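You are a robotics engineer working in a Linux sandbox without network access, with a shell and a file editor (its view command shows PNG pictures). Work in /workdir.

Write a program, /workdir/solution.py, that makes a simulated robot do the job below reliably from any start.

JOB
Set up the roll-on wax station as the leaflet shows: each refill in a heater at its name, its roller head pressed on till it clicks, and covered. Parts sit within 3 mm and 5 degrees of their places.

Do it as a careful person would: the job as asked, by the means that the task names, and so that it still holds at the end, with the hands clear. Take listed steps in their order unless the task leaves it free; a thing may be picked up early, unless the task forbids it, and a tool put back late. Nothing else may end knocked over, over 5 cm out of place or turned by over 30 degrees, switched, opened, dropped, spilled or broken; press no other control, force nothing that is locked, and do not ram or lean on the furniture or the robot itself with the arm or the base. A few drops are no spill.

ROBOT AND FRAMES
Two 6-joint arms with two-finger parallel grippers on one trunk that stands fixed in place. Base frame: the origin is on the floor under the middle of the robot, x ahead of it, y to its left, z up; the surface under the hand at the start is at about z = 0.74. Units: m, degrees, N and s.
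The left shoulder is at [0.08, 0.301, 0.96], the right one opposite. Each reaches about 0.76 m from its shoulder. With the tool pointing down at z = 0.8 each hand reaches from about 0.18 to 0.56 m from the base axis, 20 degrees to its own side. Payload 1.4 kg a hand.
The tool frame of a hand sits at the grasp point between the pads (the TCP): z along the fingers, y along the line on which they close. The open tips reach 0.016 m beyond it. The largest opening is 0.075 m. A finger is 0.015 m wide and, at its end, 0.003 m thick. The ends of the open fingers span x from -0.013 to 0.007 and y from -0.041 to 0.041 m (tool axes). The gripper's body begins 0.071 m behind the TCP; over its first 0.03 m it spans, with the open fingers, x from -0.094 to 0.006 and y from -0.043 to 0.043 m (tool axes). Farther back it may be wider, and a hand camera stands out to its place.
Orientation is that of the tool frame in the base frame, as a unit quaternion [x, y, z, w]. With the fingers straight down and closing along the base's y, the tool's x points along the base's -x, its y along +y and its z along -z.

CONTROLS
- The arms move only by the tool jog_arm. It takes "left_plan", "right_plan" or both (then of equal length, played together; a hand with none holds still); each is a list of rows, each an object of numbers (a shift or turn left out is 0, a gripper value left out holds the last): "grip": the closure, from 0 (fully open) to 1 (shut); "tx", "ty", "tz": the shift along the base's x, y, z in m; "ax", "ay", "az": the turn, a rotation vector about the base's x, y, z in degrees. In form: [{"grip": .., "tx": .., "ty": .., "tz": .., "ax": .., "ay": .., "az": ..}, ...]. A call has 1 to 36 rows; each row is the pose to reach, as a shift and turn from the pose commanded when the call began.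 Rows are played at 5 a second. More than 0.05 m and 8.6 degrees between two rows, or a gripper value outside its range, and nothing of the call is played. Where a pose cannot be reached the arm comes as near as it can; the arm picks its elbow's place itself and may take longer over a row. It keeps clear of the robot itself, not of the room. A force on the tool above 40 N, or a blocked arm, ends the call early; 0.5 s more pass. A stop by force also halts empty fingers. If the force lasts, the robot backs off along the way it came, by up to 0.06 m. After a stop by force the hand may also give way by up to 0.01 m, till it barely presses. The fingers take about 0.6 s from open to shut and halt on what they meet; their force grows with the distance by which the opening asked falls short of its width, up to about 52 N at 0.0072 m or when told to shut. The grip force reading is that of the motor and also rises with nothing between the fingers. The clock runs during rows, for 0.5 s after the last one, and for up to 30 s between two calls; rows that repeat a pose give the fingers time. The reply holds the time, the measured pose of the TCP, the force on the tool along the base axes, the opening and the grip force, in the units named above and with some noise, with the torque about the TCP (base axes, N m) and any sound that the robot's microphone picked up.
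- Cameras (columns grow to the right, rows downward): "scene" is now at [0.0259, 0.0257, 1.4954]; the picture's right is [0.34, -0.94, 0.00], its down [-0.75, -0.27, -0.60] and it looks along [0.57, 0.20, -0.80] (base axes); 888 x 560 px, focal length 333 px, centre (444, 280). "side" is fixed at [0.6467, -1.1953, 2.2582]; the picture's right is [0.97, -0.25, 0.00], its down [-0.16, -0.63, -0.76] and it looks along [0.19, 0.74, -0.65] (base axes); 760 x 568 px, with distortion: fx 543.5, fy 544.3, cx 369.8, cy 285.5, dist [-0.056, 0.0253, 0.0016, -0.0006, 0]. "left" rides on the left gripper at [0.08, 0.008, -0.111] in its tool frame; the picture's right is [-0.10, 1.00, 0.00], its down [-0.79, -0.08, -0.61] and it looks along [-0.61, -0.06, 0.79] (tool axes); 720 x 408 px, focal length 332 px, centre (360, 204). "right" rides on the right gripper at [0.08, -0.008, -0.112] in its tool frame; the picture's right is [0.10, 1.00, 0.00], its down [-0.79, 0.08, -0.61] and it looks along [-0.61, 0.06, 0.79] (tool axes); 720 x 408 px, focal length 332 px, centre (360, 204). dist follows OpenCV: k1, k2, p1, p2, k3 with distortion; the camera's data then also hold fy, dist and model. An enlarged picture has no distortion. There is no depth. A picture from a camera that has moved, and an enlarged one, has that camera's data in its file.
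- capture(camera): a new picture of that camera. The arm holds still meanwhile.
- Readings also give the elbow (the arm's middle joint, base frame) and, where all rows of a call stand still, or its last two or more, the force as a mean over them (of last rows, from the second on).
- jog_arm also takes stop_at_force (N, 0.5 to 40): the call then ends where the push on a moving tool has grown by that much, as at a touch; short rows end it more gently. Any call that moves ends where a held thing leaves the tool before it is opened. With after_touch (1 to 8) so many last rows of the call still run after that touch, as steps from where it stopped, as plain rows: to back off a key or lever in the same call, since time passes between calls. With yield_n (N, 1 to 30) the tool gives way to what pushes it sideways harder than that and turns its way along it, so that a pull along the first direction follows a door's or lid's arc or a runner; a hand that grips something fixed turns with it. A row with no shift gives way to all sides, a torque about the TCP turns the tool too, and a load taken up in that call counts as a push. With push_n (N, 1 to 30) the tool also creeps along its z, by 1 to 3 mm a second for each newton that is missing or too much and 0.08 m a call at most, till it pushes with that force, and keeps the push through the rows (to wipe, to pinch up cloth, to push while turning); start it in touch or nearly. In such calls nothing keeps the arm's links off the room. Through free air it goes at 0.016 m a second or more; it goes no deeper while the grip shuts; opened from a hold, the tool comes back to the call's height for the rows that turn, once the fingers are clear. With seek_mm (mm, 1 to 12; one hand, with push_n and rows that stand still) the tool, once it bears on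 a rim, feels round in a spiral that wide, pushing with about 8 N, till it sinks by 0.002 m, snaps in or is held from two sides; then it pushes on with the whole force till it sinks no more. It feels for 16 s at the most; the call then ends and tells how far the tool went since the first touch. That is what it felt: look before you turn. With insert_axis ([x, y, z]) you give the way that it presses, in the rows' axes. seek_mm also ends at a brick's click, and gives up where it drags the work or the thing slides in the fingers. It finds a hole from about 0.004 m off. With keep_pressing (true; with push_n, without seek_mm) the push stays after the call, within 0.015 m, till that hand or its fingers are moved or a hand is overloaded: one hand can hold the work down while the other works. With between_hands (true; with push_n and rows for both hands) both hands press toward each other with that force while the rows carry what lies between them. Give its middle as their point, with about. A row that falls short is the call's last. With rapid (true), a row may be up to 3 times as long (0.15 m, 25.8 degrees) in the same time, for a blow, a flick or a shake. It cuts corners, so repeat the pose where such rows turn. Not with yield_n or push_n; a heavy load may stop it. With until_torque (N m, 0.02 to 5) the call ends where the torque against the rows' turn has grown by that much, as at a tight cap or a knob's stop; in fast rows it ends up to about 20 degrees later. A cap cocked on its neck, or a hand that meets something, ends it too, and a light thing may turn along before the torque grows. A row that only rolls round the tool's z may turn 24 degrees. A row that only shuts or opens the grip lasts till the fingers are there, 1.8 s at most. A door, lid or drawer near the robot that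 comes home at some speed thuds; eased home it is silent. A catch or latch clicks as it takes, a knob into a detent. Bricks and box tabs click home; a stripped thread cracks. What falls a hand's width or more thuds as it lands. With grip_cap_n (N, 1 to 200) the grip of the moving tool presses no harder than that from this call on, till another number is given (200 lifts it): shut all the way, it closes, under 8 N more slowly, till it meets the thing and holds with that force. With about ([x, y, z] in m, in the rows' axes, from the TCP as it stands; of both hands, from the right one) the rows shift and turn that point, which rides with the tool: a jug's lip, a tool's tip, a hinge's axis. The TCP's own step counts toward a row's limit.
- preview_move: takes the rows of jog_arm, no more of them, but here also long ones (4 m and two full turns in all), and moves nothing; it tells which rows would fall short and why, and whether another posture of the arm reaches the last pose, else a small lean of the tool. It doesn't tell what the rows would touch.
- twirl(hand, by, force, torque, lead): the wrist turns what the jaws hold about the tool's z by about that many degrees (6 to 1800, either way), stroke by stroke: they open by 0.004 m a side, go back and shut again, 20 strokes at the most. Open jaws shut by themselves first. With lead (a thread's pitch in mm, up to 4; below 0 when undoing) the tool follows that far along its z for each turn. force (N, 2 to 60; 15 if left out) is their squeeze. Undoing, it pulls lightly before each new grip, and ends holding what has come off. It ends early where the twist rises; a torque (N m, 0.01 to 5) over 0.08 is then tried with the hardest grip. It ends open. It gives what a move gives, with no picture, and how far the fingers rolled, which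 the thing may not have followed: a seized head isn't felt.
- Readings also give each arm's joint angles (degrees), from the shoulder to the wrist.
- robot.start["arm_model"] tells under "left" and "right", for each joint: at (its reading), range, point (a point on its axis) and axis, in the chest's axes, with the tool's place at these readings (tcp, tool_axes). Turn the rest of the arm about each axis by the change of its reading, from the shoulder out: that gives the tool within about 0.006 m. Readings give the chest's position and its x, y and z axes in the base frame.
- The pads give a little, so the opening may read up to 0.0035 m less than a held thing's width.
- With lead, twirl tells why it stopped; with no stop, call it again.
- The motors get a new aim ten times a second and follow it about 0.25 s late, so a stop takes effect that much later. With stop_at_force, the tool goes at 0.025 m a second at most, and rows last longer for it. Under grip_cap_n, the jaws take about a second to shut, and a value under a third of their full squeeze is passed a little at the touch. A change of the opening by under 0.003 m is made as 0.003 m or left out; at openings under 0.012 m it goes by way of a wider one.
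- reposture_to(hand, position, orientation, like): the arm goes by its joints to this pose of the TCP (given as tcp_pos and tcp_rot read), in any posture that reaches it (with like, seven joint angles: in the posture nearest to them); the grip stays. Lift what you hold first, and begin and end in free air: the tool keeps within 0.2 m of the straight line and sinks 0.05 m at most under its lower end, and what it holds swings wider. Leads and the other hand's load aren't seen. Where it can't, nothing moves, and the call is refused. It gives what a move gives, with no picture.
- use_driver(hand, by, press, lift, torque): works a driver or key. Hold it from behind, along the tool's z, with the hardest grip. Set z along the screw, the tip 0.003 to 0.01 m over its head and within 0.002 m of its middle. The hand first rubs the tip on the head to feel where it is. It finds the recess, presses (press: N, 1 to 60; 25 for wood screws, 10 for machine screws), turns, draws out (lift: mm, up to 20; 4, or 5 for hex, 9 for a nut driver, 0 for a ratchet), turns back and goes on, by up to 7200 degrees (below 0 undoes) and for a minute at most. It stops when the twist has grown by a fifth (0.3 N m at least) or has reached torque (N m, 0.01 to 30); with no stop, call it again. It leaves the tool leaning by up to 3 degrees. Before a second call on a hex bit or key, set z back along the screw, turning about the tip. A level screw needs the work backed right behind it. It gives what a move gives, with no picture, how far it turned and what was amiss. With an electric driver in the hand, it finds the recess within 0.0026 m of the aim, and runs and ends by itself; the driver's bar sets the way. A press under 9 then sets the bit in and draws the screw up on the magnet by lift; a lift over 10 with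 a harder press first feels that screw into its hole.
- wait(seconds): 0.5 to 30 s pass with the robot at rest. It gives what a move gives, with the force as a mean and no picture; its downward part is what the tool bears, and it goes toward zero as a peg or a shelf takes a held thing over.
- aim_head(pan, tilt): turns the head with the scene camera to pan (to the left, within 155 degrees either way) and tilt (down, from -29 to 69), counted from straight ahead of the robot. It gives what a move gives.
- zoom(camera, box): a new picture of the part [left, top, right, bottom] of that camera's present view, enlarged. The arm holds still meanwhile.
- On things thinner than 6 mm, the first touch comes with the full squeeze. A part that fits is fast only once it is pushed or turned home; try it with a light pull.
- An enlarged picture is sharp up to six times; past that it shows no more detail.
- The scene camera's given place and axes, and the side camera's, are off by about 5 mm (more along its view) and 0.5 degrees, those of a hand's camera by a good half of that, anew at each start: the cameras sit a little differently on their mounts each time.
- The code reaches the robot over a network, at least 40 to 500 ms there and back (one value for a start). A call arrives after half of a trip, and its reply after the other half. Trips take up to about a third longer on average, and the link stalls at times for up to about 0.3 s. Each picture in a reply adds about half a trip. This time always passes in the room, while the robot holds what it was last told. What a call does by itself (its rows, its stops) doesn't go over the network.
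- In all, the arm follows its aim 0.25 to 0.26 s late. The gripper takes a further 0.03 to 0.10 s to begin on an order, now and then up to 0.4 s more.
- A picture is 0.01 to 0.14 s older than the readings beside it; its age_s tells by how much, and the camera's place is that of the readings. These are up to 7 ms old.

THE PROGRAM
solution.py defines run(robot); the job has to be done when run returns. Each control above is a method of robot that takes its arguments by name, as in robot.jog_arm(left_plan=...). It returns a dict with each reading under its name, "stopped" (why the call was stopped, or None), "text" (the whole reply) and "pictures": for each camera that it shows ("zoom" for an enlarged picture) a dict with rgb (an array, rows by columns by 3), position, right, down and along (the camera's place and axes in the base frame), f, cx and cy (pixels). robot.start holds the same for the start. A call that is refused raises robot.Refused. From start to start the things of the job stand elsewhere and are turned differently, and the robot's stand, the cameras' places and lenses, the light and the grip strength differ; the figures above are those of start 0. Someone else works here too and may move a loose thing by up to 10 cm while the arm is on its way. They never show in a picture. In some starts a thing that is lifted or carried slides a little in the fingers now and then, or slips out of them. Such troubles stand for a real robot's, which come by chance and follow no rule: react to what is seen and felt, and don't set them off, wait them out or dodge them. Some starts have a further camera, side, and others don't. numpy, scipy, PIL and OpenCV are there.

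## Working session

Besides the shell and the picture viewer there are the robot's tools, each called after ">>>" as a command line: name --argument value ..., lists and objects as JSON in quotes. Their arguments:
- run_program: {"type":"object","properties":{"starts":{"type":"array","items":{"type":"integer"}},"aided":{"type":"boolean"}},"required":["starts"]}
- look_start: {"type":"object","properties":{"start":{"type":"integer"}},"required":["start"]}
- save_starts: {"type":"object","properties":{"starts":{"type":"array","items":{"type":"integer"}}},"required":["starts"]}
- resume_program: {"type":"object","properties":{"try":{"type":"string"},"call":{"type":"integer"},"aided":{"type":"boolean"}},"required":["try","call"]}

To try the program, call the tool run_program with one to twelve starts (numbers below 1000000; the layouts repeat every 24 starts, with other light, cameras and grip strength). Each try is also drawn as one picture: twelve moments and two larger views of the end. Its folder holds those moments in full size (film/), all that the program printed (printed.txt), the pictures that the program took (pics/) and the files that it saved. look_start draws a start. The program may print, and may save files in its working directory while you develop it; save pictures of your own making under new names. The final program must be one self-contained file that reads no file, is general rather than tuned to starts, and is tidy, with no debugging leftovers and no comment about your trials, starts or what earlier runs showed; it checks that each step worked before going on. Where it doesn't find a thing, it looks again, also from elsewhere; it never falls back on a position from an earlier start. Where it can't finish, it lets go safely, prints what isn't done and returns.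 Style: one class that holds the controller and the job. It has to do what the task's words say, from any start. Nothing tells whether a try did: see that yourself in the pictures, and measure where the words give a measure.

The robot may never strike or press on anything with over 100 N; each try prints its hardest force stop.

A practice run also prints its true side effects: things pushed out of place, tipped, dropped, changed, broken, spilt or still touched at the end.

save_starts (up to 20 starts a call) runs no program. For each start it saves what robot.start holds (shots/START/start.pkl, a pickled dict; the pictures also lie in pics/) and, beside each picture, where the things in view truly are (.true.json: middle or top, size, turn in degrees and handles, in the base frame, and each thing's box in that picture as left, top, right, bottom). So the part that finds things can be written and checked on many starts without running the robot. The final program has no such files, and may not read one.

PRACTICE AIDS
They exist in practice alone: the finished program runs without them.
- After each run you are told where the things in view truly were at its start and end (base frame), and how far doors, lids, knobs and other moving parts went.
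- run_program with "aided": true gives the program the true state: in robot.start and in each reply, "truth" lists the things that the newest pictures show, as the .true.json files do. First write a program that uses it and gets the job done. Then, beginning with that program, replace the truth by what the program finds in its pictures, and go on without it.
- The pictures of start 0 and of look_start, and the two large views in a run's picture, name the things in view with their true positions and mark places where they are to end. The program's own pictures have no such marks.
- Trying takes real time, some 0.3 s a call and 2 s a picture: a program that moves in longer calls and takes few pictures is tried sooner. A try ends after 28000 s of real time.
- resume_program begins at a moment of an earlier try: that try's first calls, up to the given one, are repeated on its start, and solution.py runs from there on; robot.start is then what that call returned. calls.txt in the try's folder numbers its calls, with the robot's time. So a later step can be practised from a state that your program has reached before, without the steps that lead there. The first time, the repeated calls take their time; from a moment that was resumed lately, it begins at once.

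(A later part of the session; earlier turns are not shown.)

```bash
cd /workdir && cat dev/mk.py; diff solution.py dev/bak/ctx12_dev.py | head; tail -30 solution.py; sed -n 1,140p solution.py
```

```text
import glob,sys,re
src=''.join(open(f).read() for f in sorted(glob.glob('/workdir/src/*.py')))
clean=''.join(l for l in src.splitlines(True) if not l.rstrip().endswith('#D'))
open('/workdir/dev/wax.py','w').write(clean)
open('/workdir/solution.py','w').write(clean if 'final' in sys.argv else src+open('/workdir/dev/tail.py').read())
compile(clean,'wax','exec');print(clean.count('\n'),'lines')
598a599
>                   pixels=pixels, each=support,  #D
953a955
>         self.note("regain", part.kind, "%.2f" % support, fit and "%.2f %.2f" % (fit.support, fit.shown), fit and offset(inv(picture.arm.camera.local @ fit.view) @ PADS, inv(before) @ PADS) * np.repeat([1000, 57], 3), self.truth_of(part))  #D
1070a1073
>         self.note("reconsider", part.kind, fit and better and "%.2f/%.2f m%.0f > %.2f/%.2f m%.0f c%.2f dz%.2f" % (fit.support, fit.shown, fit.merit, better.support, better.shown, better.merit, better.contrast, fit.view[:3, 2] @ better.view[:3, 2]))  #D
1096a1100
>         self.note("adopt?", thing.kind, np.round(middle[0, 0] * 100), "%.2f %.2f c%.2f up%.1f m%.0f" % (fit.support, fit.shown, fit.contrast, thing.local[2, 2], fit.merit))  #D
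1263a1268
>             self.played(arm, path[first - 1:first + 35], reply)  #D
                        return
                    else:
                        checked = all([self.inspect(stack[-1]) for stack in self.stacks])
                else:
                    self.put_away(self.arms[self.arms[0].load is None])
            except Setback as trouble:
                self.recover()
                if seat:
                    seat.setbacks += 1
                    if seat.setbacks > MOST_SETBACKS:
                        raise
        raise Setback("too many steps went wrong")

    def run(self):
        try:
            self.survey()
            self.assemble()
        except Setback as trouble:
            print(f"Stopped, since {trouble}.")
        for arm in self.arms:
            for action in (self.put_away, self.park):
                with suppress(Setback):
                    action(arm)
        for stack, kinds in zip(self.stacks, STACKS):
            if len(stack) < len(kinds):
                print(f"Not done at the {kinds[1].split()[0]} bay: {', '.join(kinds[len(stack):])}.")


def run(robot):
    WaxStation(robot).run()
"""Sets up the roll-on wax station in the leaflet's order: sleeves, refills, roller heads, covers.

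The hand cameras match edge models of the parts. A Kalman filter turns the matches into the places of
the parts and into corrections for the soft arms. Lengths are in metres, model drawings in millimetres.
"""
from contextlib import suppress
from functools import lru_cache
from types import SimpleNamespace as Record

import cv2
import numpy as np
from numpy import radians
from numpy.linalg import inv, norm
from scipy.spatial import ConvexHull
from scipy.spatial.transform import Rotation

MM = 0.001
TABLE = 0.74
UP = np.array([0.0, 0.0, 1.0])
MOST_STEPS = 70     # for the whole job
MOST_SETBACKS = 7   # for one part
AWKWARD = 6         # the cost of a grasp from which a skewed pinch is worth a thought
FIRM_PUSH = 28      # N, the hardest push on a roller head
ASTRIDE = 0.006     # the opening with which the fingertips press on a roller


# Rigid motions as 4 x 4 matrices; leading array dimensions broadcast.

def pose(rotation=np.eye(3), place=(0, 0, 0)):
    rotation, place = np.asarray(rotation), np.asarray(place, float)
    out = np.zeros(np.broadcast_shapes(rotation.shape[:-2], place.shape[:-1]) + (4, 4))
    out[..., :3, :3], out[..., :3, 3], out[..., 3, 3] = rotation, place, 1
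    return out


def shift(x, y, z):
    return pose(place=np.stack(np.broadcast_arrays(x, y, z), -1))


def turn(axis, angle):
    angle = np.asarray(angle, float)
    out = np.zeros(angle.shape + (4, 4))
    i, j = (axis + 1) % 3, (axis + 2) % 3
    out[..., 3, 3] = out[..., axis, axis] = 1
    out[..., i, i] = out[..., j, j] = np.cos(angle)
    out[..., j, i], out[..., i, j] = np.sin(angle), -np.sin(angle)
    return out


def twist(motion):
    """The pose of a shift and a rotation vector."""
    motion = np.asarray(motion, float)
    rotation = Rotation.from_rotvec(motion[..., 3:].reshape(-1, 3)).as_matrix()
    return pose(rotation.reshape(motion.shape[:-1] + (3, 3)), motion[..., :3])


def untwist(frame):
    vector = Rotation.from_matrix(frame[..., :3, :3].reshape(-1, 3, 3)).as_rotvec()
    return np.concatenate([frame[..., :3, 3], vector.reshape(frame.shape[:-2] + (3,))], -1)


def offset(frame, origin):
    """The shift and the turn, in base axes, that lead from origin to frame."""
    rotation = frame[..., :3, :3] @ origin[..., :3, :3].swapaxes(-1, -2)
    return untwist(pose(rotation, frame[..., :3, 3] - origin[..., :3, 3]))


def between(start, end, share):
    motion = twist(np.asarray(share)[..., None] * offset(end, start))
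    return pose(motion[..., :3, :3] @ start[:3, :3], start[:3, 3] + motion[..., :3, 3])


def adjoint(frame):
    rotation = frame[:3, :3]
    return np.block([[rotation, np.cross(frame[:3, 3], rotation.T).T], [np.zeros((3, 3)), rotation]])


def apply(frame, points):
    return points @ frame[..., :3, :3].swapaxes(-1, -2) + frame[..., None, :3, 3]


def unit(vectors):
    return vectors / (norm(vectors, axis=-1, keepdims=True) + 1e-12)


def spread(length, angle):
    """Covariance of a pose from its standard deviations in mm and degrees."""
    return np.diag(np.r_[np.ones(3) * length * MM, np.ones(3) * radians(angle)] ** 2)


# The arm, in the frame of its shoulder. With all six joints at zero the tool points down.

AXES = (2, 1, 1, 1, 0, 2)
LINKS = shift(*np.transpose([(0, 0, 0), (0.02, 0, 0), (0, 0, 0.264), (0.245, 0, 0.06), (0, 0, -0.074), (0, 0, 0)]))
DOWN = turn(1, np.pi)
TOOL = shift(-0.044, 0, -0.1663) @ DOWN
LOWEST, HIGHEST = radians([(-140, -88, -88, -178, -76, -118), (140, 118, 85, -2, 76, 118)])
MASSES = ((1, (0, 0, 0.13), 0.9), (2, (0.12, 0, 0.04), 1.0), (3, (0, 0, -0.04), 0.45), (4, (0, 0, -0.01), 0.4),
          (5, (0, 0, -0.08), 0.75))
FRICTION = radians([0.33, 1.0, 0.5, 0.5, 0.4, 0.4])
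STIFFNESS = np.array([80.0, 80.0, 80.0, 10.0, 10.0, 10.0])
WRIST_TORQUE = 3.0
OPENING = 0.075
PADS = shift(MM, 0, 0.009)
FINGERTIP = np.array([1.2, 0, 14.3]) * MM

# Where the arm truly is differs from its readings by joint offsets, sag under its load, backlash, a remainder in
# the joints and a drift of the hand that both fade as it moves on, and the seat of the shoulder: means and deviations.
ARM_ERROR = np.r_[np.zeros(6), radians([0, 0.03, 0, 0.5, 0.5, 0]), radians([-0.17, 0, 0, -0.03, -0.03, -0.08]),
                  np.zeros(15)]
ARM_DOUBT = np.r_[radians([0.8, 0.8, 0.8, 2.8, 2.2, 2.2]), radians([0, 0.025, 0.08, 0.35, 0.35, 0]),
                  radians([0.06, 0.05, 0.04, 0.06, 0.06, 0.05]), radians([0.06, 0.06, 0.09, 0.14, 0.14, 0.14]),
                  np.full(3, 0.3 * MM), 0.012, 0.005, 0.005, radians([0.3, 0.8, 0.3])]
REMAINDER, DRIFT = slice(18, 27), slice(24, 27)
FADING = radians(np.repeat([15, 50], [6, 3]))


def frames(joints):
    """The frames of the six links and of the tool."""
    out = [np.eye(4)]
    for j, axis in enumerate(AXES):
        out.append(out[-1] @ LINKS[j] @ turn(axis, joints[..., j]))
    return out[1:] + [out[-1] @ TOOL]


def forward(joints):
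    return frames(joints)[-1]


def inverse(tool):
    """The joint angles for a tool pose, and their distance from the limits (negative: out of reach)."""
    wrist = tool @ inv(TOOL)
    x, y, z = np.moveaxis(wrist[..., :3, 3], -1, 0)
    swing = np.arctan2(y, x)
    local = turn(2, -swing) @ wrist
    pitch = np.arctan2(local[..., 0, 2], local[..., 2, 2])
    side = -np.arcsin(np.clip(local[..., 1, 2], -1, 1))
    roll = np.arctan2(local[..., 1, 0], local[..., 1, 1])
    out, up = np.hypot(x, y) - 0.02 + 0.074 * np.sin(pitch), z + 0.074 * np.cos(pitch)
    upper, fore = 0.264, np.hypot(0.245, 0.06)
```

```bash
cd /workdir && cp solution.py dev/bak/final_045.py && mkdir -p dev/bak/ctx12 && cp src/*.py dev/bak/ctx12/
```

```text
(no output)
```

>>> run_program --starts '[12,13,14,15,16,17]'

```text
start 12: the program ran to its end; ended at 1108 s after 596 calls; force stops 0; side effects: none; picture: runs/045_start12/film.png
truly, at the start (base frame, m): wax heater dock middle [0.513, -0.073, 0.759], turned -85.0 degrees; heater sleeve middle [0.508, 0.205, 0.798], turned -109.0 degrees; honey wax refill middle [0.587, -0.275, 0.807], turned -90.0 degrees; roller cover middle [0.554, 0.37, 0.757], turned -38.0 degrees; heater sleeve middle [0.626, 0.313, 0.798], turned -107.0 degrees; rose wax refill middle [0.587, -0.36, 0.807], turned -90.0 degrees; roller cover middle [0.405, 0.236, 0.758], turned 141.0 degrees; heater sleeve middle [0.683, 0.046, 0.785], turned 67.0 degrees; aloe wax refill middle [0.587, -0.445, 0.807], turned -90.0 degrees; roller cover middle [0.52, 0.119, 0.76], turned -16.0 degrees; wide roller head middle [0.392, -0.424, 0.751], turned 57.0 degrees; medium roller head middle [0.532, -0.333, 0.759], turned -78.0 degrees;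 narrow roller head middle [0.424, -0.353, 0.759], turned -72.0 degrees; left wax station board middle [0.532, 0.22, 0.744], turned -90.0 degrees; right wax station board middle [0.532, -0.36, 0.748], turned -90.0 degrees
truly, at the end (base frame, m): wax heater dock middle [0.51, -0.069, 0.759], turned -86.0 degrees; heater sleeve middle [0.523, -0.153, 0.804], turned 94.0 degrees; honey wax refill middle [0.511, 0.017, 0.825], turned -86.0 degrees; roller cover middle [0.511, 0.018, 0.902], turned -87.0 degrees; heater sleeve middle [0.516, -0.069, 0.804], turned -86.0 degrees; rose wax refill middle [0.516, -0.069, 0.825], turned -87.0 degrees; roller cover middle [0.522, -0.153, 0.902], turned 94.0 degrees; heater sleeve middle [0.511, 0.017, 0.804], turned 94.0 degrees; aloe wax refill middle [0.523, -0.153, 0.825], turned -86.0 degrees; roller cover middle [0.516, -0.069, 0.902], turned 94.0 degrees; wide roller head middle [0.511, 0.017, 0.893], turned 93.0 degrees; medium roller head middle [0.516, -0.069, 0.893], turned 93.0 degrees; narrow roller head middle [0.523, -0.153, 0.893], turned 94.0 degrees; right wax station board middle [0.532, -0.36, 0.748], turned -90.0 degrees; left wax station board middle [0.532, 0.22, 0.744], turned -90.0 degrees
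truly, parts that move: pink mailer left front ear turns from 90 (shut) to 0 (open) degrees: -0 at the start, -0 to -0 on the way, -0 at the end; pink mailer right front ear turns from 90 (shut) to 0 (open) degrees: -0 at the start, -0 to -0 on the way, -0 at the end; pink mailer front wall turns from 90 (shut) to 0 (open) degrees: 0 at the start, 0 to 0 on the way, 0 at the end

start 13: the program ran to its end; ended at 853 s after 492 calls; force stops 0; side effects: none; picture: runs/045_start13/film.png
truly, at the start (base frame, m): wax heater dock middle [0.518, 0.033, 0.759], turned -89.0 degrees; heater sleeve middle [0.504, 0.377, 0.798], turned 174.0 degrees; honey wax refill middle [0.595, -0.175, 0.807], turned -86.0 degrees; roller cover middle [0.44, 0.466, 0.757], turned 156.0 degrees; heater sleeve middle [0.606, 0.428, 0.798], turned 130.0 degrees; rose wax refill middle [0.6, -0.26, 0.807], turned -86.0 degrees; roller cover middle [0.531, 0.315, 0.76], turned 122.0 degrees; heater sleeve middle [0.437, 0.246, 0.798], turned 127.0 degrees; aloe wax refill middle [0.605, -0.345, 0.807], turned -86.0 degrees; roller cover middle [0.552, 0.236, 0.76], turned 97.0 degrees; wide roller head middle [0.425, -0.328, 0.753], turned -90.0 degrees; medium roller head middle [0.465, -0.199, 0.759], turned 27.0 degrees; narrow roller head middle [0.409, -0.245, 0.753], turned -137.0 degrees; right wax station board middle [0.545, -0.264, 0.748], turned -86.0 degrees
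truly, at the end (base frame, m): wax heater dock middle [0.514, 0.034, 0.759], turned -91.0 degrees; heater sleeve middle [0.52, 0.119, 0.804], turned 90.0 degrees; honey wax refill middle [0.52, 0.12, 0.825], turned -90.0 degrees; roller cover middle [0.518, -0.053, 0.902], turned 90.0 degrees; heater sleeve middle [0.519, 0.034, 0.804], turned 89.0 degrees; rose wax refill middle [0.519, 0.033, 0.825], turned -91.0 degrees; roller cover middle [0.52, 0.032, 0.902], turned 90.0 degrees; heater sleeve middle [0.519, -0.051, 0.804], turned 89.0 degrees; aloe wax refill middle [0.518, -0.052, 0.825], turned -91.0 degrees; roller cover middle [0.519, 0.12, 0.902], turned 89.0 degrees; wide roller head middle [0.52, 0.12, 0.893], turned 89.0 degrees; medium roller head middle [0.519, 0.033, 0.893], turned 90.0 degrees; narrow roller head middle [0.518, -0.052, 0.893], turned 89.0 degrees; left wax station board middle [0.534, 0.329, 0.744], turned -82.0 degrees; right wax station board middle [0.546, -0.263, 0.748], turned -86.0 degrees
truly, parts that move: nail bar stool seat turns from 0 (shut) to 360 (open) degrees: 0 at the start, 0 to 0 on the way, 0 at the end

start 14: the program ran to its end; ended at 859 s after 505 calls; force stops 0; side effects: none; picture: runs/045_start14/film.png
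truly, at the start (base frame, m): wax heater dock middle [0.495, -0.11, 0.759], turned 91.0 degrees; heater sleeve middle [0.599, 0.266, 0.798], turned -79.0 degrees; honey wax refill middle [0.476, -0.32, 0.807], turned 73.0 degrees; roller cover middle [0.45, 0.3, 0.76], turned 149.0 degrees; heater sleeve middle [0.5, 0.131, 0.798], turned -72.0 degrees; rose wax refill middle [0.537, -0.41, 0.807], turned -90.0 degrees; roller cover middle [0.354, 0.175, 0.757], turned 175.0 degrees; heater sleeve middle [0.379, 0.243, 0.798], turned -107.0 degrees; aloe wax refill middle [0.495, -0.5, 0.807], turned 109.0 degrees; roller cover middle [0.355, 0.117, 0.758], turned 119.0 degrees; wide roller head middle [0.345, -0.525, 0.753], turned -41.0 degrees; medium roller head middle [0.377, -0.385, 0.759], turned 171.0 degrees; narrow roller head middle [0.432, -0.41, 0.763], turned -90.0 degrees; left wax station board middle [0.482, 0.176, 0.744], turned -92.0 degrees; right wax station board middle [0.482, -0.41, 0.748], turned -90.0 degrees
truly, at the end (base frame, m): wax heater dock middle [0.495, -0.11, 0.759], turned 91.0 degrees; heater sleeve middle [0.488, -0.109, 0.804], turned -89.0 degrees; honey wax refill middle [0.49, -0.196, 0.825], turned 91.0 degrees; roller cover middle [0.485, -0.026, 0.902], turned 92.0 degrees; heater sleeve middle [0.49, -0.195, 0.804], turned -88.0 degrees; rose wax refill middle [0.488, -0.109, 0.825], turned 91.0 degrees; roller cover middle [0.488, -0.108, 0.903], turned -88.0 degrees; heater sleeve middle [0.487, -0.025, 0.804], turned -89.0 degrees; aloe wax refill middle [0.486, -0.026, 0.825], turned 91.0 degrees; roller cover middle [0.49, -0.195, 0.902], turned -88.0 degrees; wide roller head middle [0.49, -0.196, 0.893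], turned 92.0 degrees; medium roller head middle [0.488, -0.109, 0.894], turned -88.0 degrees; narrow roller head middle [0.486, -0.026, 0.893], turned -89.0 degrees; right wax station board middle [0.482, -0.41, 0.748], turned -90.0 degrees

start 15: the program ran to its end; ended at 1067 s after 539 calls; force stops 0; side effects: none; picture: runs/045_start15/film.png
truly, at the start (base frame, m): wax heater dock middle [0.485, -0.005, 0.759], turned 31.0 degrees; heater sleeve middle [0.64, 0.347, 0.798], turned 85.0 degrees; honey wax refill middle [0.579, -0.222, 0.807], turned -89.0 degrees; roller cover middle [0.416, 0.403, 0.757], turned 26.0 degrees; heater sleeve middle [0.341, 0.26, 0.757], turned -72.0 degrees; rose wax refill middle [0.579, -0.307, 0.807], turned -89.0 degrees; roller cover middle [0.558, 0.257, 0.76], turned 128.0 degrees; heater sleeve middle [0.573, 0.368, 0.798], turned -37.0 degrees; aloe wax refill middle [0.536, -0.385, 0.807], turned 74.0 degrees; roller cover middle [0.408, 0.168, 0.756], turned 104.0 degrees; wide roller head middle [0.46, -0.414, 0.759], turned -172.0 degrees; medium roller head middle [0.474, -0.223, 0.763], turned -89.0 degrees; narrow roller head middle [0.431, -0.283, 0.759], turned 96.0 degrees; left wax station board middle [0.541, 0.281, 0.744], turned -94.0 degrees; right wax station board middle [0.524, -0.307, 0.748], turned -89.0 degrees; pink mailer left front ear middle [0.418, 0.135, 0.576], turned to -0.0 degrees (shut 90.0, open 0.0)
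truly, at the end (base frame, m): wax heater dock middle [0.485, -0.005, 0.759], turned 31.0 degrees; heater sleeve middle [0.481, 0.0, 0.804], turned 31.0 degrees; honey wax refill middle [0.409, -0.044, 0.825], turned -149.0 degrees; roller cover middle [0.555, 0.044, 0.902], turned -148.0 degrees; heater sleeve middle [0.409, -0.044, 0.804], turned -149.0 degrees; rose wax refill middle [0.481, 0.0, 0.825], turned -149.0 degrees; roller cover middle [0.48, 0.0, 0.902], turned 32.0 degrees; heater sleeve middle [0.555, 0.044, 0.804], turned 31.0 degrees; aloe wax refill middle [0.556, 0.045, 0.825], turned 31.0 degrees; roller cover middle [0.41, -0.044, 0.902], turned -149.0 degrees; wide roller head middle [0.409, -0.044, 0.893], turned -149.0 degrees; medium roller head middle [0.481, 0.0, 0.893], turned 31.0 degrees; narrow roller head middle [0.556, 0.045, 0.893], turned 32.0 degrees; right wax station board middle [0.524, -0.307, 0.748], turned -89.0 degrees; left wax station board middle [0.541, 0.281, 0.744], turned -94.0 degrees
truly, parts that move: pink mailer left front ear turns from 90 (shut) to 0 (open) degrees: -0 at the start, -0 to -0 on the way, -0 at the end; pink mailer front wall turns from 90 (shut) to 0 (open) degrees: 0 at the start, 0 to 0 on the way, 0 at the end; pink mailer right front ear turns from 90 (shut) to 0 (open) degrees: -0 at the start, -0 to -0 on the way, -0 at the end

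start 16: the program ran to its end; ended at 784 s after 459 calls; force stops 0; side effects: none; picture: runs/045_start16/film.png
truly, at the start (base frame, m): wax heater dock middle [0.57, -0.071, 0.759], turned -125.0 degrees; heater sleeve middle [0.414, 0.338, 0.798], turned -70.0 degrees; honey wax refill middle [0.522, -0.32, 0.807], turned 179.0 degrees; roller cover middle [0.476, 0.342, 0.76], turned -99.0 degrees; heater sleeve middle [0.551, 0.314, 0.798], turned 138.0 degrees; rose wax refill middle [0.536, -0.394, 0.807], turned -157.0 degrees; roller cover middle [0.402, 0.264, 0.76], turned -39.0 degrees; heater sleeve middle [0.561, 0.129, 0.798], turned 19.0 degrees; aloe wax refill middle [0.584, -0.465, 0.807], turned -96.0 degrees; roller cover middle [0.408, 0.197, 0.76], turned -33.0 degrees; wide roller head middle [0.479, -0.455, 0.763], turned -96.0 degrees; medium roller head middle [0.436, -0.335, 0.759], turned 12.0 degrees; narrow roller head middle [0.424, -0.422, 0.759], turned 11.0 degrees; left wax station board middle [0.512, 0.25, 0.744], turned -99.0 degrees; right wax station board middle [0.537, -0.375, 0.748], turned -96.0 degrees
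truly, at the end (base frame, m): wax heater dock middle [0.568, -0.073, 0.759], turned -125.0 degrees; heater sleeve middle [0.621, -0.007, 0.804], turned -125.0 degrees; honey wax refill middle [0.62, -0.008, 0.825], turned -125.0 degrees; roller cover middle [0.62, -0.007, 0.902], turned -125.0 degrees; heater sleeve middle [0.523, -0.146, 0.804], turned 55.0 degrees; rose wax refill middle [0.573, -0.076, 0.825], turned -124.0 degrees; roller cover middle [0.523, -0.148, 0.903], turned -124.0 degrees; heater sleeve middle [0.573, -0.076, 0.804], turned 56.0 degrees; aloe wax refill middle [0.522, -0.146, 0.825], turned -125.0 degrees; roller cover middle [0.573, -0.076, 0.902], turned -123.0 degrees; wide roller head middle [0.62, -0.008, 0.893], turned 55.0 degrees; medium roller head middle [0.573, -0.076, 0.893], turned 57.0 degrees; narrow roller head middle [0.523, -0.147, 0.894], turned -124.0 degrees; right wax station board middle [0.537, -0.375, 0.748], turned -96.0 degrees; left wax station board middle [0.512, 0.25, 0.744], turned -99.0 degrees
truly, parts that move: nail bar stool seat turns from 0 (shut) to 360 (open) degrees: 0 at the start, 0 to 0 on the way, 0 at the end

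start 17: the program ran to its end; ended at 1206 s after 646 calls; force stops 0; side effects: none; picture: runs/045_start17/film.png
truly, at the start (base frame, m): wax heater dock middle [0.496, 0.031, 0.759], turned -173.0 degrees; heater sleeve middle [0.545, 0.456, 0.798], turned -140.0 degrees; honey wax refill middle [0.541, -0.181, 0.807], turned -93.0 degrees; roller cover middle [0.412, 0.444, 0.76], turned -85.0 degrees; heater sleeve middle [0.606, 0.32, 0.798], turned -81.0 degrees; rose wax refill middle [0.48, -0.26, 0.807], turned -117.0 degrees; roller cover middle [0.423, 0.354, 0.76], turned -175.0 degrees; heater sleeve middle [0.305, 0.312, 0.757], turned -123.0 degrees; aloe wax refill middle [0.474, -0.348, 0.807], turned 86.0 degrees; roller cover middle [0.443, 0.235, 0.76], turned 140.0 degrees; wide roller head middle [0.429, -0.346, 0.763], turned -93.0 degrees; medium roller head middle [0.415, -0.166, 0.759], turned -161.0 degrees; narrow roller head middle [0.346, -0.291, 0.753], turned 167.0 degrees; left wax station board middle [0.497, 0.337, 0.744], turned -97.0 degrees; right wax station board middle [0.482, -0.264, 0.748], turned -93.0 degrees; gift goods board middle [0.442, -0.27, 0.578], turned -90.0 degrees
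truly, at the end (base frame, m): wax heater dock middle [0.496, 0.031, 0.759], turned -173.0 degrees; heater sleeve middle [0.497, 0.025, 0.804], turned -173.0 degrees; honey wax refill middle [0.58, 0.037, 0.825], turned -173.0 degrees; roller cover middle [0.497, 0.026, 0.903], turned -171.0 degrees; heater sleeve middle [0.581, 0.036, 0.804], turned -173.0 degrees; rose wax refill middle [0.498, 0.026, 0.825], turned -173.0 degrees; roller cover middle [0.413, 0.015, 0.902], turned 7.0 degrees; heater sleeve middle [0.413, 0.015, 0.804], turned -173.0 degrees; aloe wax refill middle [0.414, 0.015, 0.825], turned 7.0 degrees; roller cover middle [0.58, 0.037, 0.902], turned -173.0 degrees; wide roller head middle [0.58, 0.037, 0.893], turned 7.0 degrees; medium roller head middle [0.498, 0.026, 0.894], turned -172.0 degrees; narrow roller head middle [0.414, 0.015, 0.893], turned -173.0 degrees; left wax station board middle [0.497, 0.337, 0.744], turned -97.0 degrees; right wax station board middle [0.482, -0.264, 0.748], turned -93.0 degrees
truly, parts that move: pink mailer front wall turns from 90 (shut) to 0 (open) degrees: 0 at the start, 0 to 0 on the way, 0 at the end; nail bar stool seat turns from 0 (shut) to 360 (open) degrees: 0 at the start, 0 to 0 on the way, 0 at the end
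```

View /workdir/runs/045_start12/film.png

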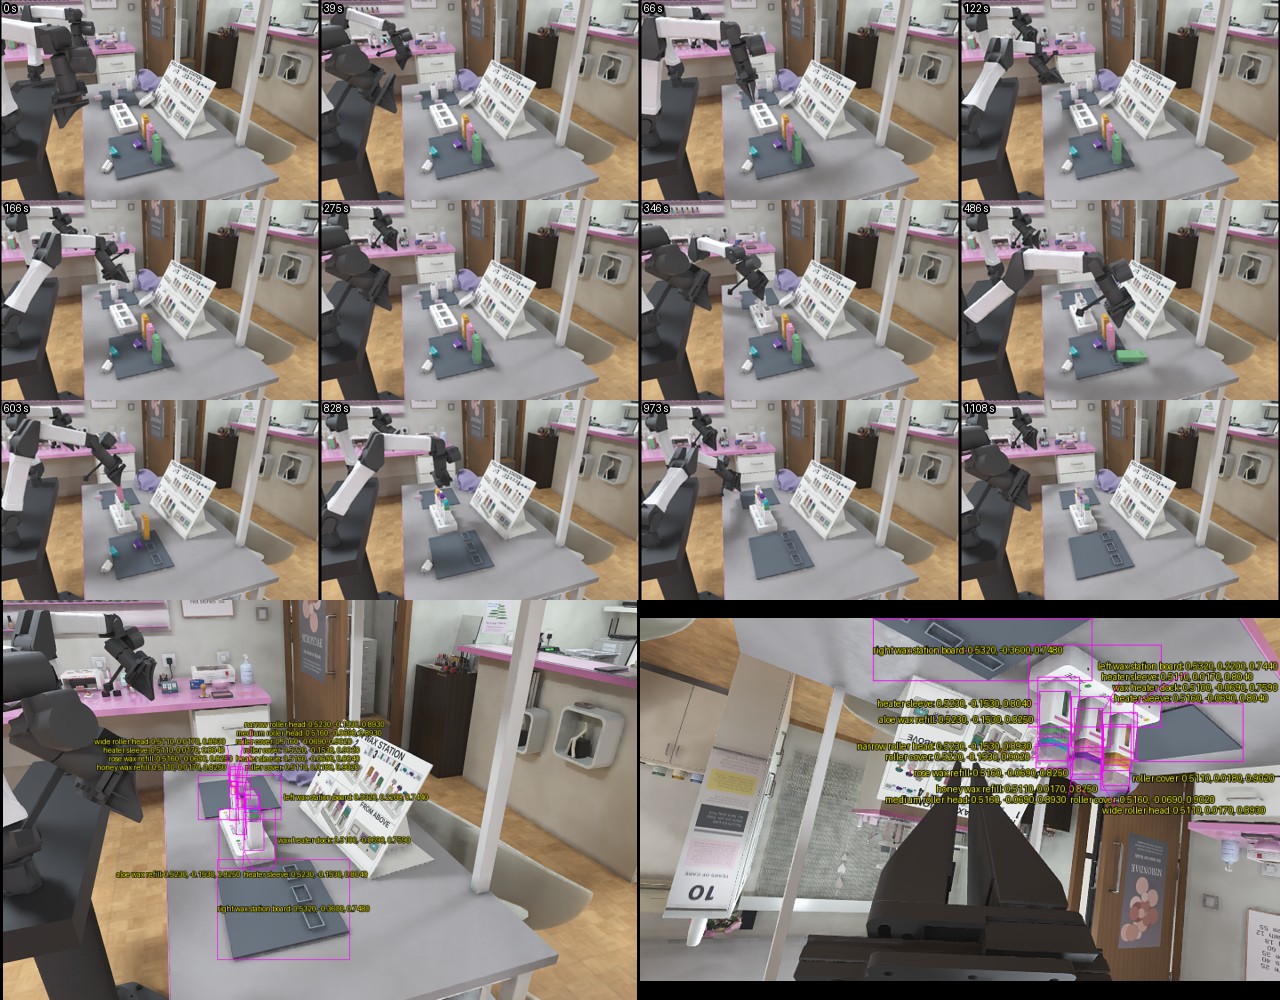

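```bash
cd /workdir; for s in 12 13 14 15 16 17; do echo "== $s"; cat runs/045_start$s/printed.txt | head; ls runs/045_start$s; ls runs/045_start$s/film | tr '\n' ' '; ls runs/045_start$s/pics | wc -l; done; head -5 runs/045_start12/calls.txt; grep -i -c "click" runs/045_start12/calls.txt
```

```text
== 12
calls.txt
film
film.png
pics
printed.txt
solution.py
00_0s.png 01_39s.png 02_66s.png 03_122s.png 04_166s.png 05_275s.png 06_346s.png 07_486s.png 08_603s.png 09_828s.png 10_973s.png 11_1108s.png 522
== 13
calls.txt
film
film.png
pics
printed.txt
solution.py
00_0s.png 01_38s.png 02_62s.png 03_109s.png 04_142s.png 05_203s.png 06_254s.png 07_356s.png 08_451s.png 09_624s.png 10_735s.png 11_853s.png 424
== 14
calls.txt
film
film.png
pics
printed.txt
solution.py
00_0s.png 01_23s.png 02_73s.png 03_104s.png 04_147s.png 05_186s.png 06_267s.png 07_337s.png 08_476s.png 09_603s.png 10_788s.png 11_859s.png 426
== 15
calls.txt
film
film.png
pics
printed.txt
solution.py
00_0s.png 01_24s.png 02_51s.png 03_116s.png 04_193s.png 05_265s.png 06_331s.png 07_420s.png 08_528s.png 09_731s.png 10_901s.png 11_1067s.png 466
== 16
calls.txt
film
film.png
pics
printed.txt
solution.py
00_0s.png 01_25s.png 02_64s.png 03_88s.png 04_137s.png 05_176s.png 06_246s.png 07_313s.png 08_429s.png 09_540s.png 10_713s.png 11_784s.png 376
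== 17
calls.txt
film
film.png
pics
printed.txt
solution.py
00_0s.png 01_39s.png 02_77s.png 03_122s.png 04_181s.png 05_264s.png 06_409s.png 07_566s.png 08_750s.png 09_884s.png 10_1034s.png 11_1206s.png 528
1 3.4 s jog_arm
2 6.2 s jog_arm
3 12.4 s jog_arm
4 12.5 s capture
5 18.5 s jog_arm
0
```

```bash
cd /workdir && awk '$2>395 && $2<530' runs/045_start12/calls.txt | tr '\n' ';'; echo; ls runs/045_start12/pics | grep png | tr '\n' ' ' | cut -c1-3000; cat dev/mont.py
```

```text
155 399.8 s jog_arm;156 399.9 s capture;157 402.1 s jog_arm;158 402.2 s capture;159 403.5 s jog_arm;160 403.6 s capture;161 405.7 s jog_arm;162 407.3 s jog_arm;163 407.4 s capture;164 413.5 s jog_arm;165 413.5 s capture;166 413.8 s zoom;167 415.3 s jog_arm;168 415.4 s capture;169 415.7 s zoom;170 416.7 s jog_arm;171 422.7 s jog_arm;172 422.7 s capture;173 423.0 s zoom;174 424.1 s jog_arm;175 425.5 s jog_arm;176 427.1 s jog_arm;177 427.1 s zoom;178 432.4 s jog_arm;179 436.0 s jog_arm;180 436.1 s capture;181 438.8 s jog_arm;182 438.8 s capture;183 440.2 s jog_arm;184 440.2 s capture;185 441.2 s jog_arm;186 442.0 s jog_arm;187 444.2 s jog_arm;188 446.4 s jog_arm;189 447.8 s jog_arm;190 449.2 s jog_arm;191 453.0 s jog_arm;192 453.1 s capture;193 453.6 s zoom;194 454.2 s zoom;195 454.8 s zoom;196 460.9 s jog_arm;197 461.0 s capture;198 462.6 s zoom;199 469.2 s jog_arm;200 470.0 s jog_arm;201 470.7 s reposture_to;202 474.3 s jog_arm;203 474.4 s capture;204 476.4 s jog_arm;205 476.5 s capture;206 477.8 s jog_arm;207 477.9 s capture;208 480.2 s jog_arm;209 483.0 s jog_arm;210 484.4 s jog_arm;211 485.8 s jog_arm;212 488.8 s jog_arm;213 488.9 s capture;214 489.4 s zoom;215 494.3 s jog_arm;216 495.0 s jog_arm;217 495.8 s reposture_to;218 500.4 s jog_arm;219 500.4 s capture;220 502.9 s jog_arm;221 502.9 s capture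;222 503.9 s jog_arm;223 505.2 s jog_arm;224 505.3 s capture;225 506.4 s jog_arm;226 507.1 s jog_arm;227 507.9 s jog_arm;228 508.7 s jog_arm;229 510.6 s jog_arm;230 512.2 s jog_arm;231 512.3 s capture;232 520.2 s jog_arm;233 520.2 s capture;234 521.5 s jog_arm;235 522.6 s jog_arm;236 524.4 s jog_arm;237 525.9 s jog_arm;
000_left.png 000_right.png 000_scene.png 000_side.png 006_left.png 009_left.png 011_left.png 012_zoom.png 014_zoom.png 015_zoom.png 016_zoom.png 017_zoom.png 018_zoom.png 020_zoom.png 021_zoom.png 022_zoom.png 025_left.png 026_zoom.png 027_zoom.png 028_zoom.png 029_zoom.png 034_right.png 036_right.png 039_right.png 040_zoom.png 041_zoom.png 042_zoom.png 043_zoom.png 044_zoom.png 046_zoom.png 049_right.png 050_zoom.png 051_zoom.png 052_zoom.png 053_zoom.png 058_right.png 059_zoom.png 062_right.png 063_zoom.png 065_zoom.png 066_zoom.png 070_right.png 071_zoom.png 072_zoom.png 076_right.png 077_zoom.png 078_zoom.png 080_zoom.png 084_left.png 085_zoom.png 089_left.png 093_right.png 094_zoom.png 098_left.png 099_zoom.png 100_zoom.png 104_right.png 105_zoom.png 109_left.png 111_left.png 114_left.png 117_left.png 121_left.png 122_zoom.png 124_left.png 125_zoom.png 131_left.png 132_zoom.png 137_zoom.png 139_left.png 141_left.png 144_left.png 147_left.png 150_left.png 151_zoom.png 153_left.png 154_zoom.png 157_left.png 158_zoom.png 162_zoom.png 165_left.png 167_left.png 169_left.png 176_left.png 178_left.png 185_left.png 186_zoom.png 188_left.png 190_left.png 192_left.png 196_left.png 198_left.png 199_zoom.png 201_left.png 202_zoom.png 205_left.png 206_zoom.png 210_zoom.png 214_right.png 216_right.png 218_right.png 226_right.png 227_zoom.png 228_zoom.png 229_zoom.png 232_right.png 233_zoom.png 238_right.png 240_right.png 242_right.png 249_right.png 250_zoom.png 255_right.png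 257_right.png 260_right.png 268_right.png 270_right.png 278_left.png 279_zoom.png 281_left.png 283_left.png 287_left.png 290_left.png 292_left.png 293_zoom.png 295_left.png 296_zoom.png 303_left.png 304_zoom.png 308_zoom.png 311_right.png 313_right.png 315_right.png 318_right.png 320_right.png 321_zoom.png 324_right.png 325_zoom.png 331_right.png 332_zoom.png 336_zoom.png 338_right.png 340_right.png 342_right.png 345_right.png 348_right.png 349_zoom.png 351_right.png 352_zoom.png 356_right.png 357_zoom.png 361_zoom.png 363_right.png 365_right.png 367_right.png 375_right.png 377_right.png 383_right.png 384_zoom.png 386_right.png 388_right.png 390_right.png 394_right.png 396_right.png 397_zoom.png 399_right.png 400_zoom.png 407_right.png 408_zoom.png 411_zoom.png 413_right.png 415_right.png 426_right.png 428_right.png 430_right.png 435_right.png 437_right.png 443_right.png 444_zoom.png 445_zoom.png 446_zoom.png 448_zoom.png 450_right.png 452_right.png 454_right.png 457_right.png 459_right.png 460_zoom.png 462_right.png 463_zoom.png 469_right.png 470_zoom.png 474_zoom.png 477_right.png 479_right.png 490_right.png 492_right.png 494_right.png 501_right.png 503_right.png 510_right.png 511_zoom.png 512_zoom.png 513_zoom.png 514_zoom.png 516_right.png 517_zoom.png 519_right.png 521_right.png 525_right.png 528_right.png 530_right.png 531_zoom.png 533_right.png 534_zoom.png 539_right.png 540_zoom.png 543_zoom.png 546_left.png 548_left.png 558_right.png 560_right.png 562_right.png 566_right.png 
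import sys, cv2, numpy as np
out=sys.argv[1]; cols=int(sys.argv[2]); w=int(sys.argv[3])
ims=[cv2.imread(f) for f in sys.argv[4:]]
ims=[cv2.resize(i,(w,int(i.shape[0]*w/i.shape[1])),interpolation=cv2.INTER_AREA) for i in ims]
h=max(i.shape[0] for i in ims)
rows=(len(ims)+cols-1)//cols
M=np.zeros((rows*h,cols*w,3),np.uint8)
for k,i in enumerate(ims):
    cv2.putText(i,'/'.join(sys.argv[4+k].split('/')[-3:])[-32:],(3,14),0,0.45,(0,255,255),1)
    M[k//cols*h:k//cols*h+i.shape[0],k%cols*w:k%cols*w+w]=i
cv2.imwrite(out,M)
```

```bash
cd /workdir/runs/045_start12/pics && python3 ../../../dev/mont.py /tmp/m.png 4 400 214_right.png 216_right.png 218_right.png 226_right.png 232_right.png 238_right.png 240_right.png 242_right.png 249_right.png 255_right.png 257_right.png 260_right.png 268_right.png 270_right.png 278_left.png 283_left.png
```

```text
(no output)
```

View /tmp/m.png

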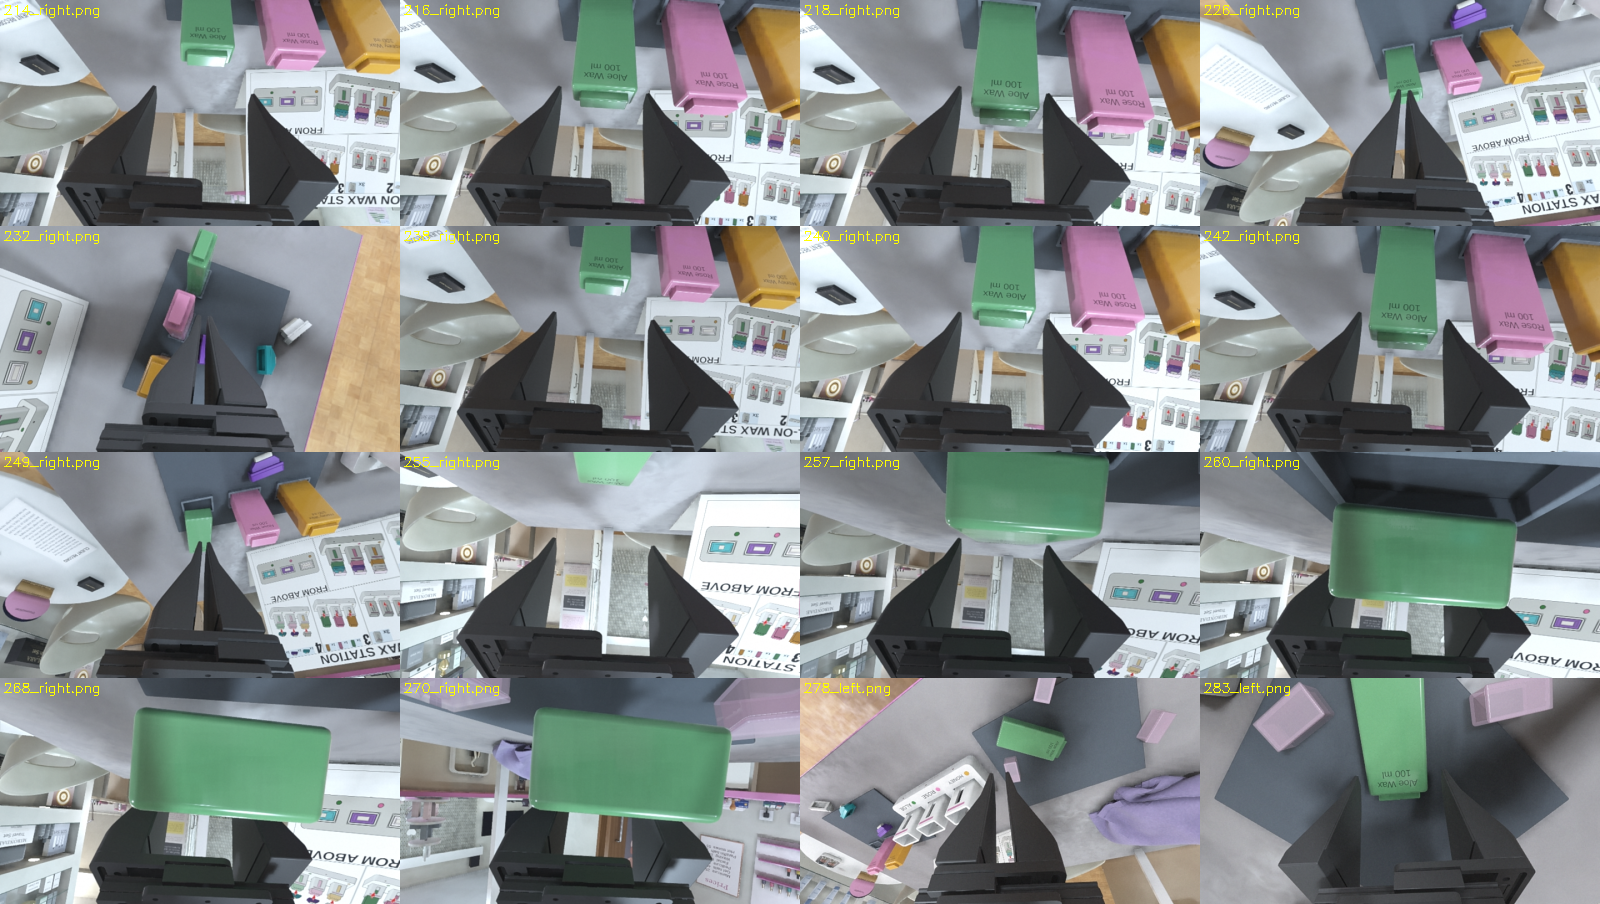

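```bash
cd /workdir && cat src/h_job.py
```

```text
    # Handling

    def go_above(self, arm, tools, **options):
        """Travels to the first of these poses that can be reached with room to spare."""
        self.park(self.other(arm))
        if arm.adrift:
            self.park(arm)
            with suppress(Setback):
                self.anchor(arm)
        joints, margin = self.solve(arm, np.array(tools))
        gaps = self.clearance(arm, joints, options.get("opening") or arm.opening, self.obstacles()).min(1)
        usable = np.flatnonzero((margin > radians(1)) & (gaps > 0))
        for choice in sorted(usable, key=lambda each: gaps[each] < 0.008):
            path = self.route(arm, joints[choice])
            if path is not None:
                return self.follow(arm, path, **options)
        raise Setback(f"the {arm.name} arm finds no free way")

    def watch(self, arm, *things):
        """Looks from where the hand is, and makes sure that it has its hold and that none of these things has gone."""
        hold = arm.load and inv(PADS) @ arm.load.local
        picture = self.track(self.photograph(arm))
        if arm.load and norm(untwist(hold @ inv(arm.load.local) @ PADS) / np.repeat([0.012, radians(25)], 3)) > 1:
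            arm.misses += 2
            raise Setback(f"the {arm.load.kind} has slid in the fingers")
        for thing in things:
            if thing.lost:
                raise Setback(f"the {thing.kind} is not where it was")
        return picture

    def oversee(self, arm, part):
        """Looks at a part near this arm's hand from the other one, which is parked in view of the dock."""
        if part is arm.load:
            self.loosen(part, self.wobble(part, arm, (0.4, 0.1, 0.4), (0.2, 1.5, 0.2)))
        return self.track(self.photograph(self.other(arm), part))

    def pick(self, step):
        arm, part = step.arm, step.part
        tool, opening = self.where(part) @ step.grasp, min(step.width + 0.018, OPENING)
        back = unit(UP - tool[:3, 2])
        self.go_above(arm, [pose(place=way * far) @ tool for far in (0.07, 0.05, 0.09) for way in (back, UP)],
                      opening=OPENING, grip_cap_n=200)
        self.loosen(part, self.wobble(part, None, (1.5, 1.5, 0.5), (1, 1, 2)))
        picture = self.watch(arm, part)
        self.reconsider(picture, part)
        self.glide(arm, [shift(0, 0, 0.022) @ self.where(part) @ step.grasp], opening=opening)
        part.lost = part not in picture.seen
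        self.watch(arm, part)
        tool = self.where(part) @ step.grasp
        self.settle(arm, shift(0, 0, 0.022) @ tool, (2, 2, 8))
        self.glide(arm, [tool], step=0.007)
        self.watch(arm, part)
        self.settle(arm, self.where(part) @ step.grasp, (2.5, 2.5, 1.5))
        self.grip(arm, 0, look_up(GRIPS, part.kind).force)
        astray = untwist(inv(self.where(arm)) @ self.where(part) @ step.grasp)
        self.note("grasp", astray[:3] / MM, np.degrees(astray[3:]), arm.opening / MM)  #D
        if abs(arm.opening + 0.0015 - step.width) > 0.005 + 0.05 * step.skew:
            part.lost = True
            raise Setback(f"the fingers did not close on the {part.kind}")
        self.put(part, arm, twist(astray * [1, 0, 1, 0, 1, 0]) @ inv(step.grasp))
        self.loosen(part, self.wobble(part, arm, (1.5, 0.6, 1.5), (1, 1.2, 1)))
        self.loosen(part, self.wobble(part, arm, 0, np.degrees(step.skew) / 2, (step.grasp @ PADS)[:3, 3]))
        arm.load, arm.held_width, arm.misses = part, arm.opening - 0.03 * step.skew, 0
        self.lift_clear(arm)
        self.watch(arm)

    def let_go(self, arm):
        """Takes the push off the hand, opens the fingers and draws them up clear of what they held."""
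        clear = 0.05
        if arm.load:
            part = self.unload(arm)
            fingers = apply(self.where(arm), hand_balls(0)[:20, :3])
            clear = apply(part.local, part.shape.corners)[:, 2].max() - fingers[:, 2].min() + 0.03
        eased = arm.joints + np.clip(arm.command - arm.joints, -1.5 * FRICTION, 1.5 * FRICTION)
        self.play(arm, [eased] * 2, opening=arm.opening + 0.016)
        self.lift(arm, clear)

    def set_down(self, step):
        arm, part = step.arm, step.part
        place = step.place @ step.flip
        self.go_above(arm, [shift(0, 0, far) @ place @ inv(part.local) for far in (0.05, 0.035)])
        self.watch(arm)
        tool = shift(0, 0, -MM) @ place @ inv(part.local)
        self.glide(arm, [shift(0, 0, 0.012) @ tool])
        self.glide(arm, [tool], step=0.005)
        self.settle(arm, tool, (9, 9, 3), tries=1)
        self.let_go(arm)
        self.forget(part)
        self.search([part.kind], place[:3, 3])
```

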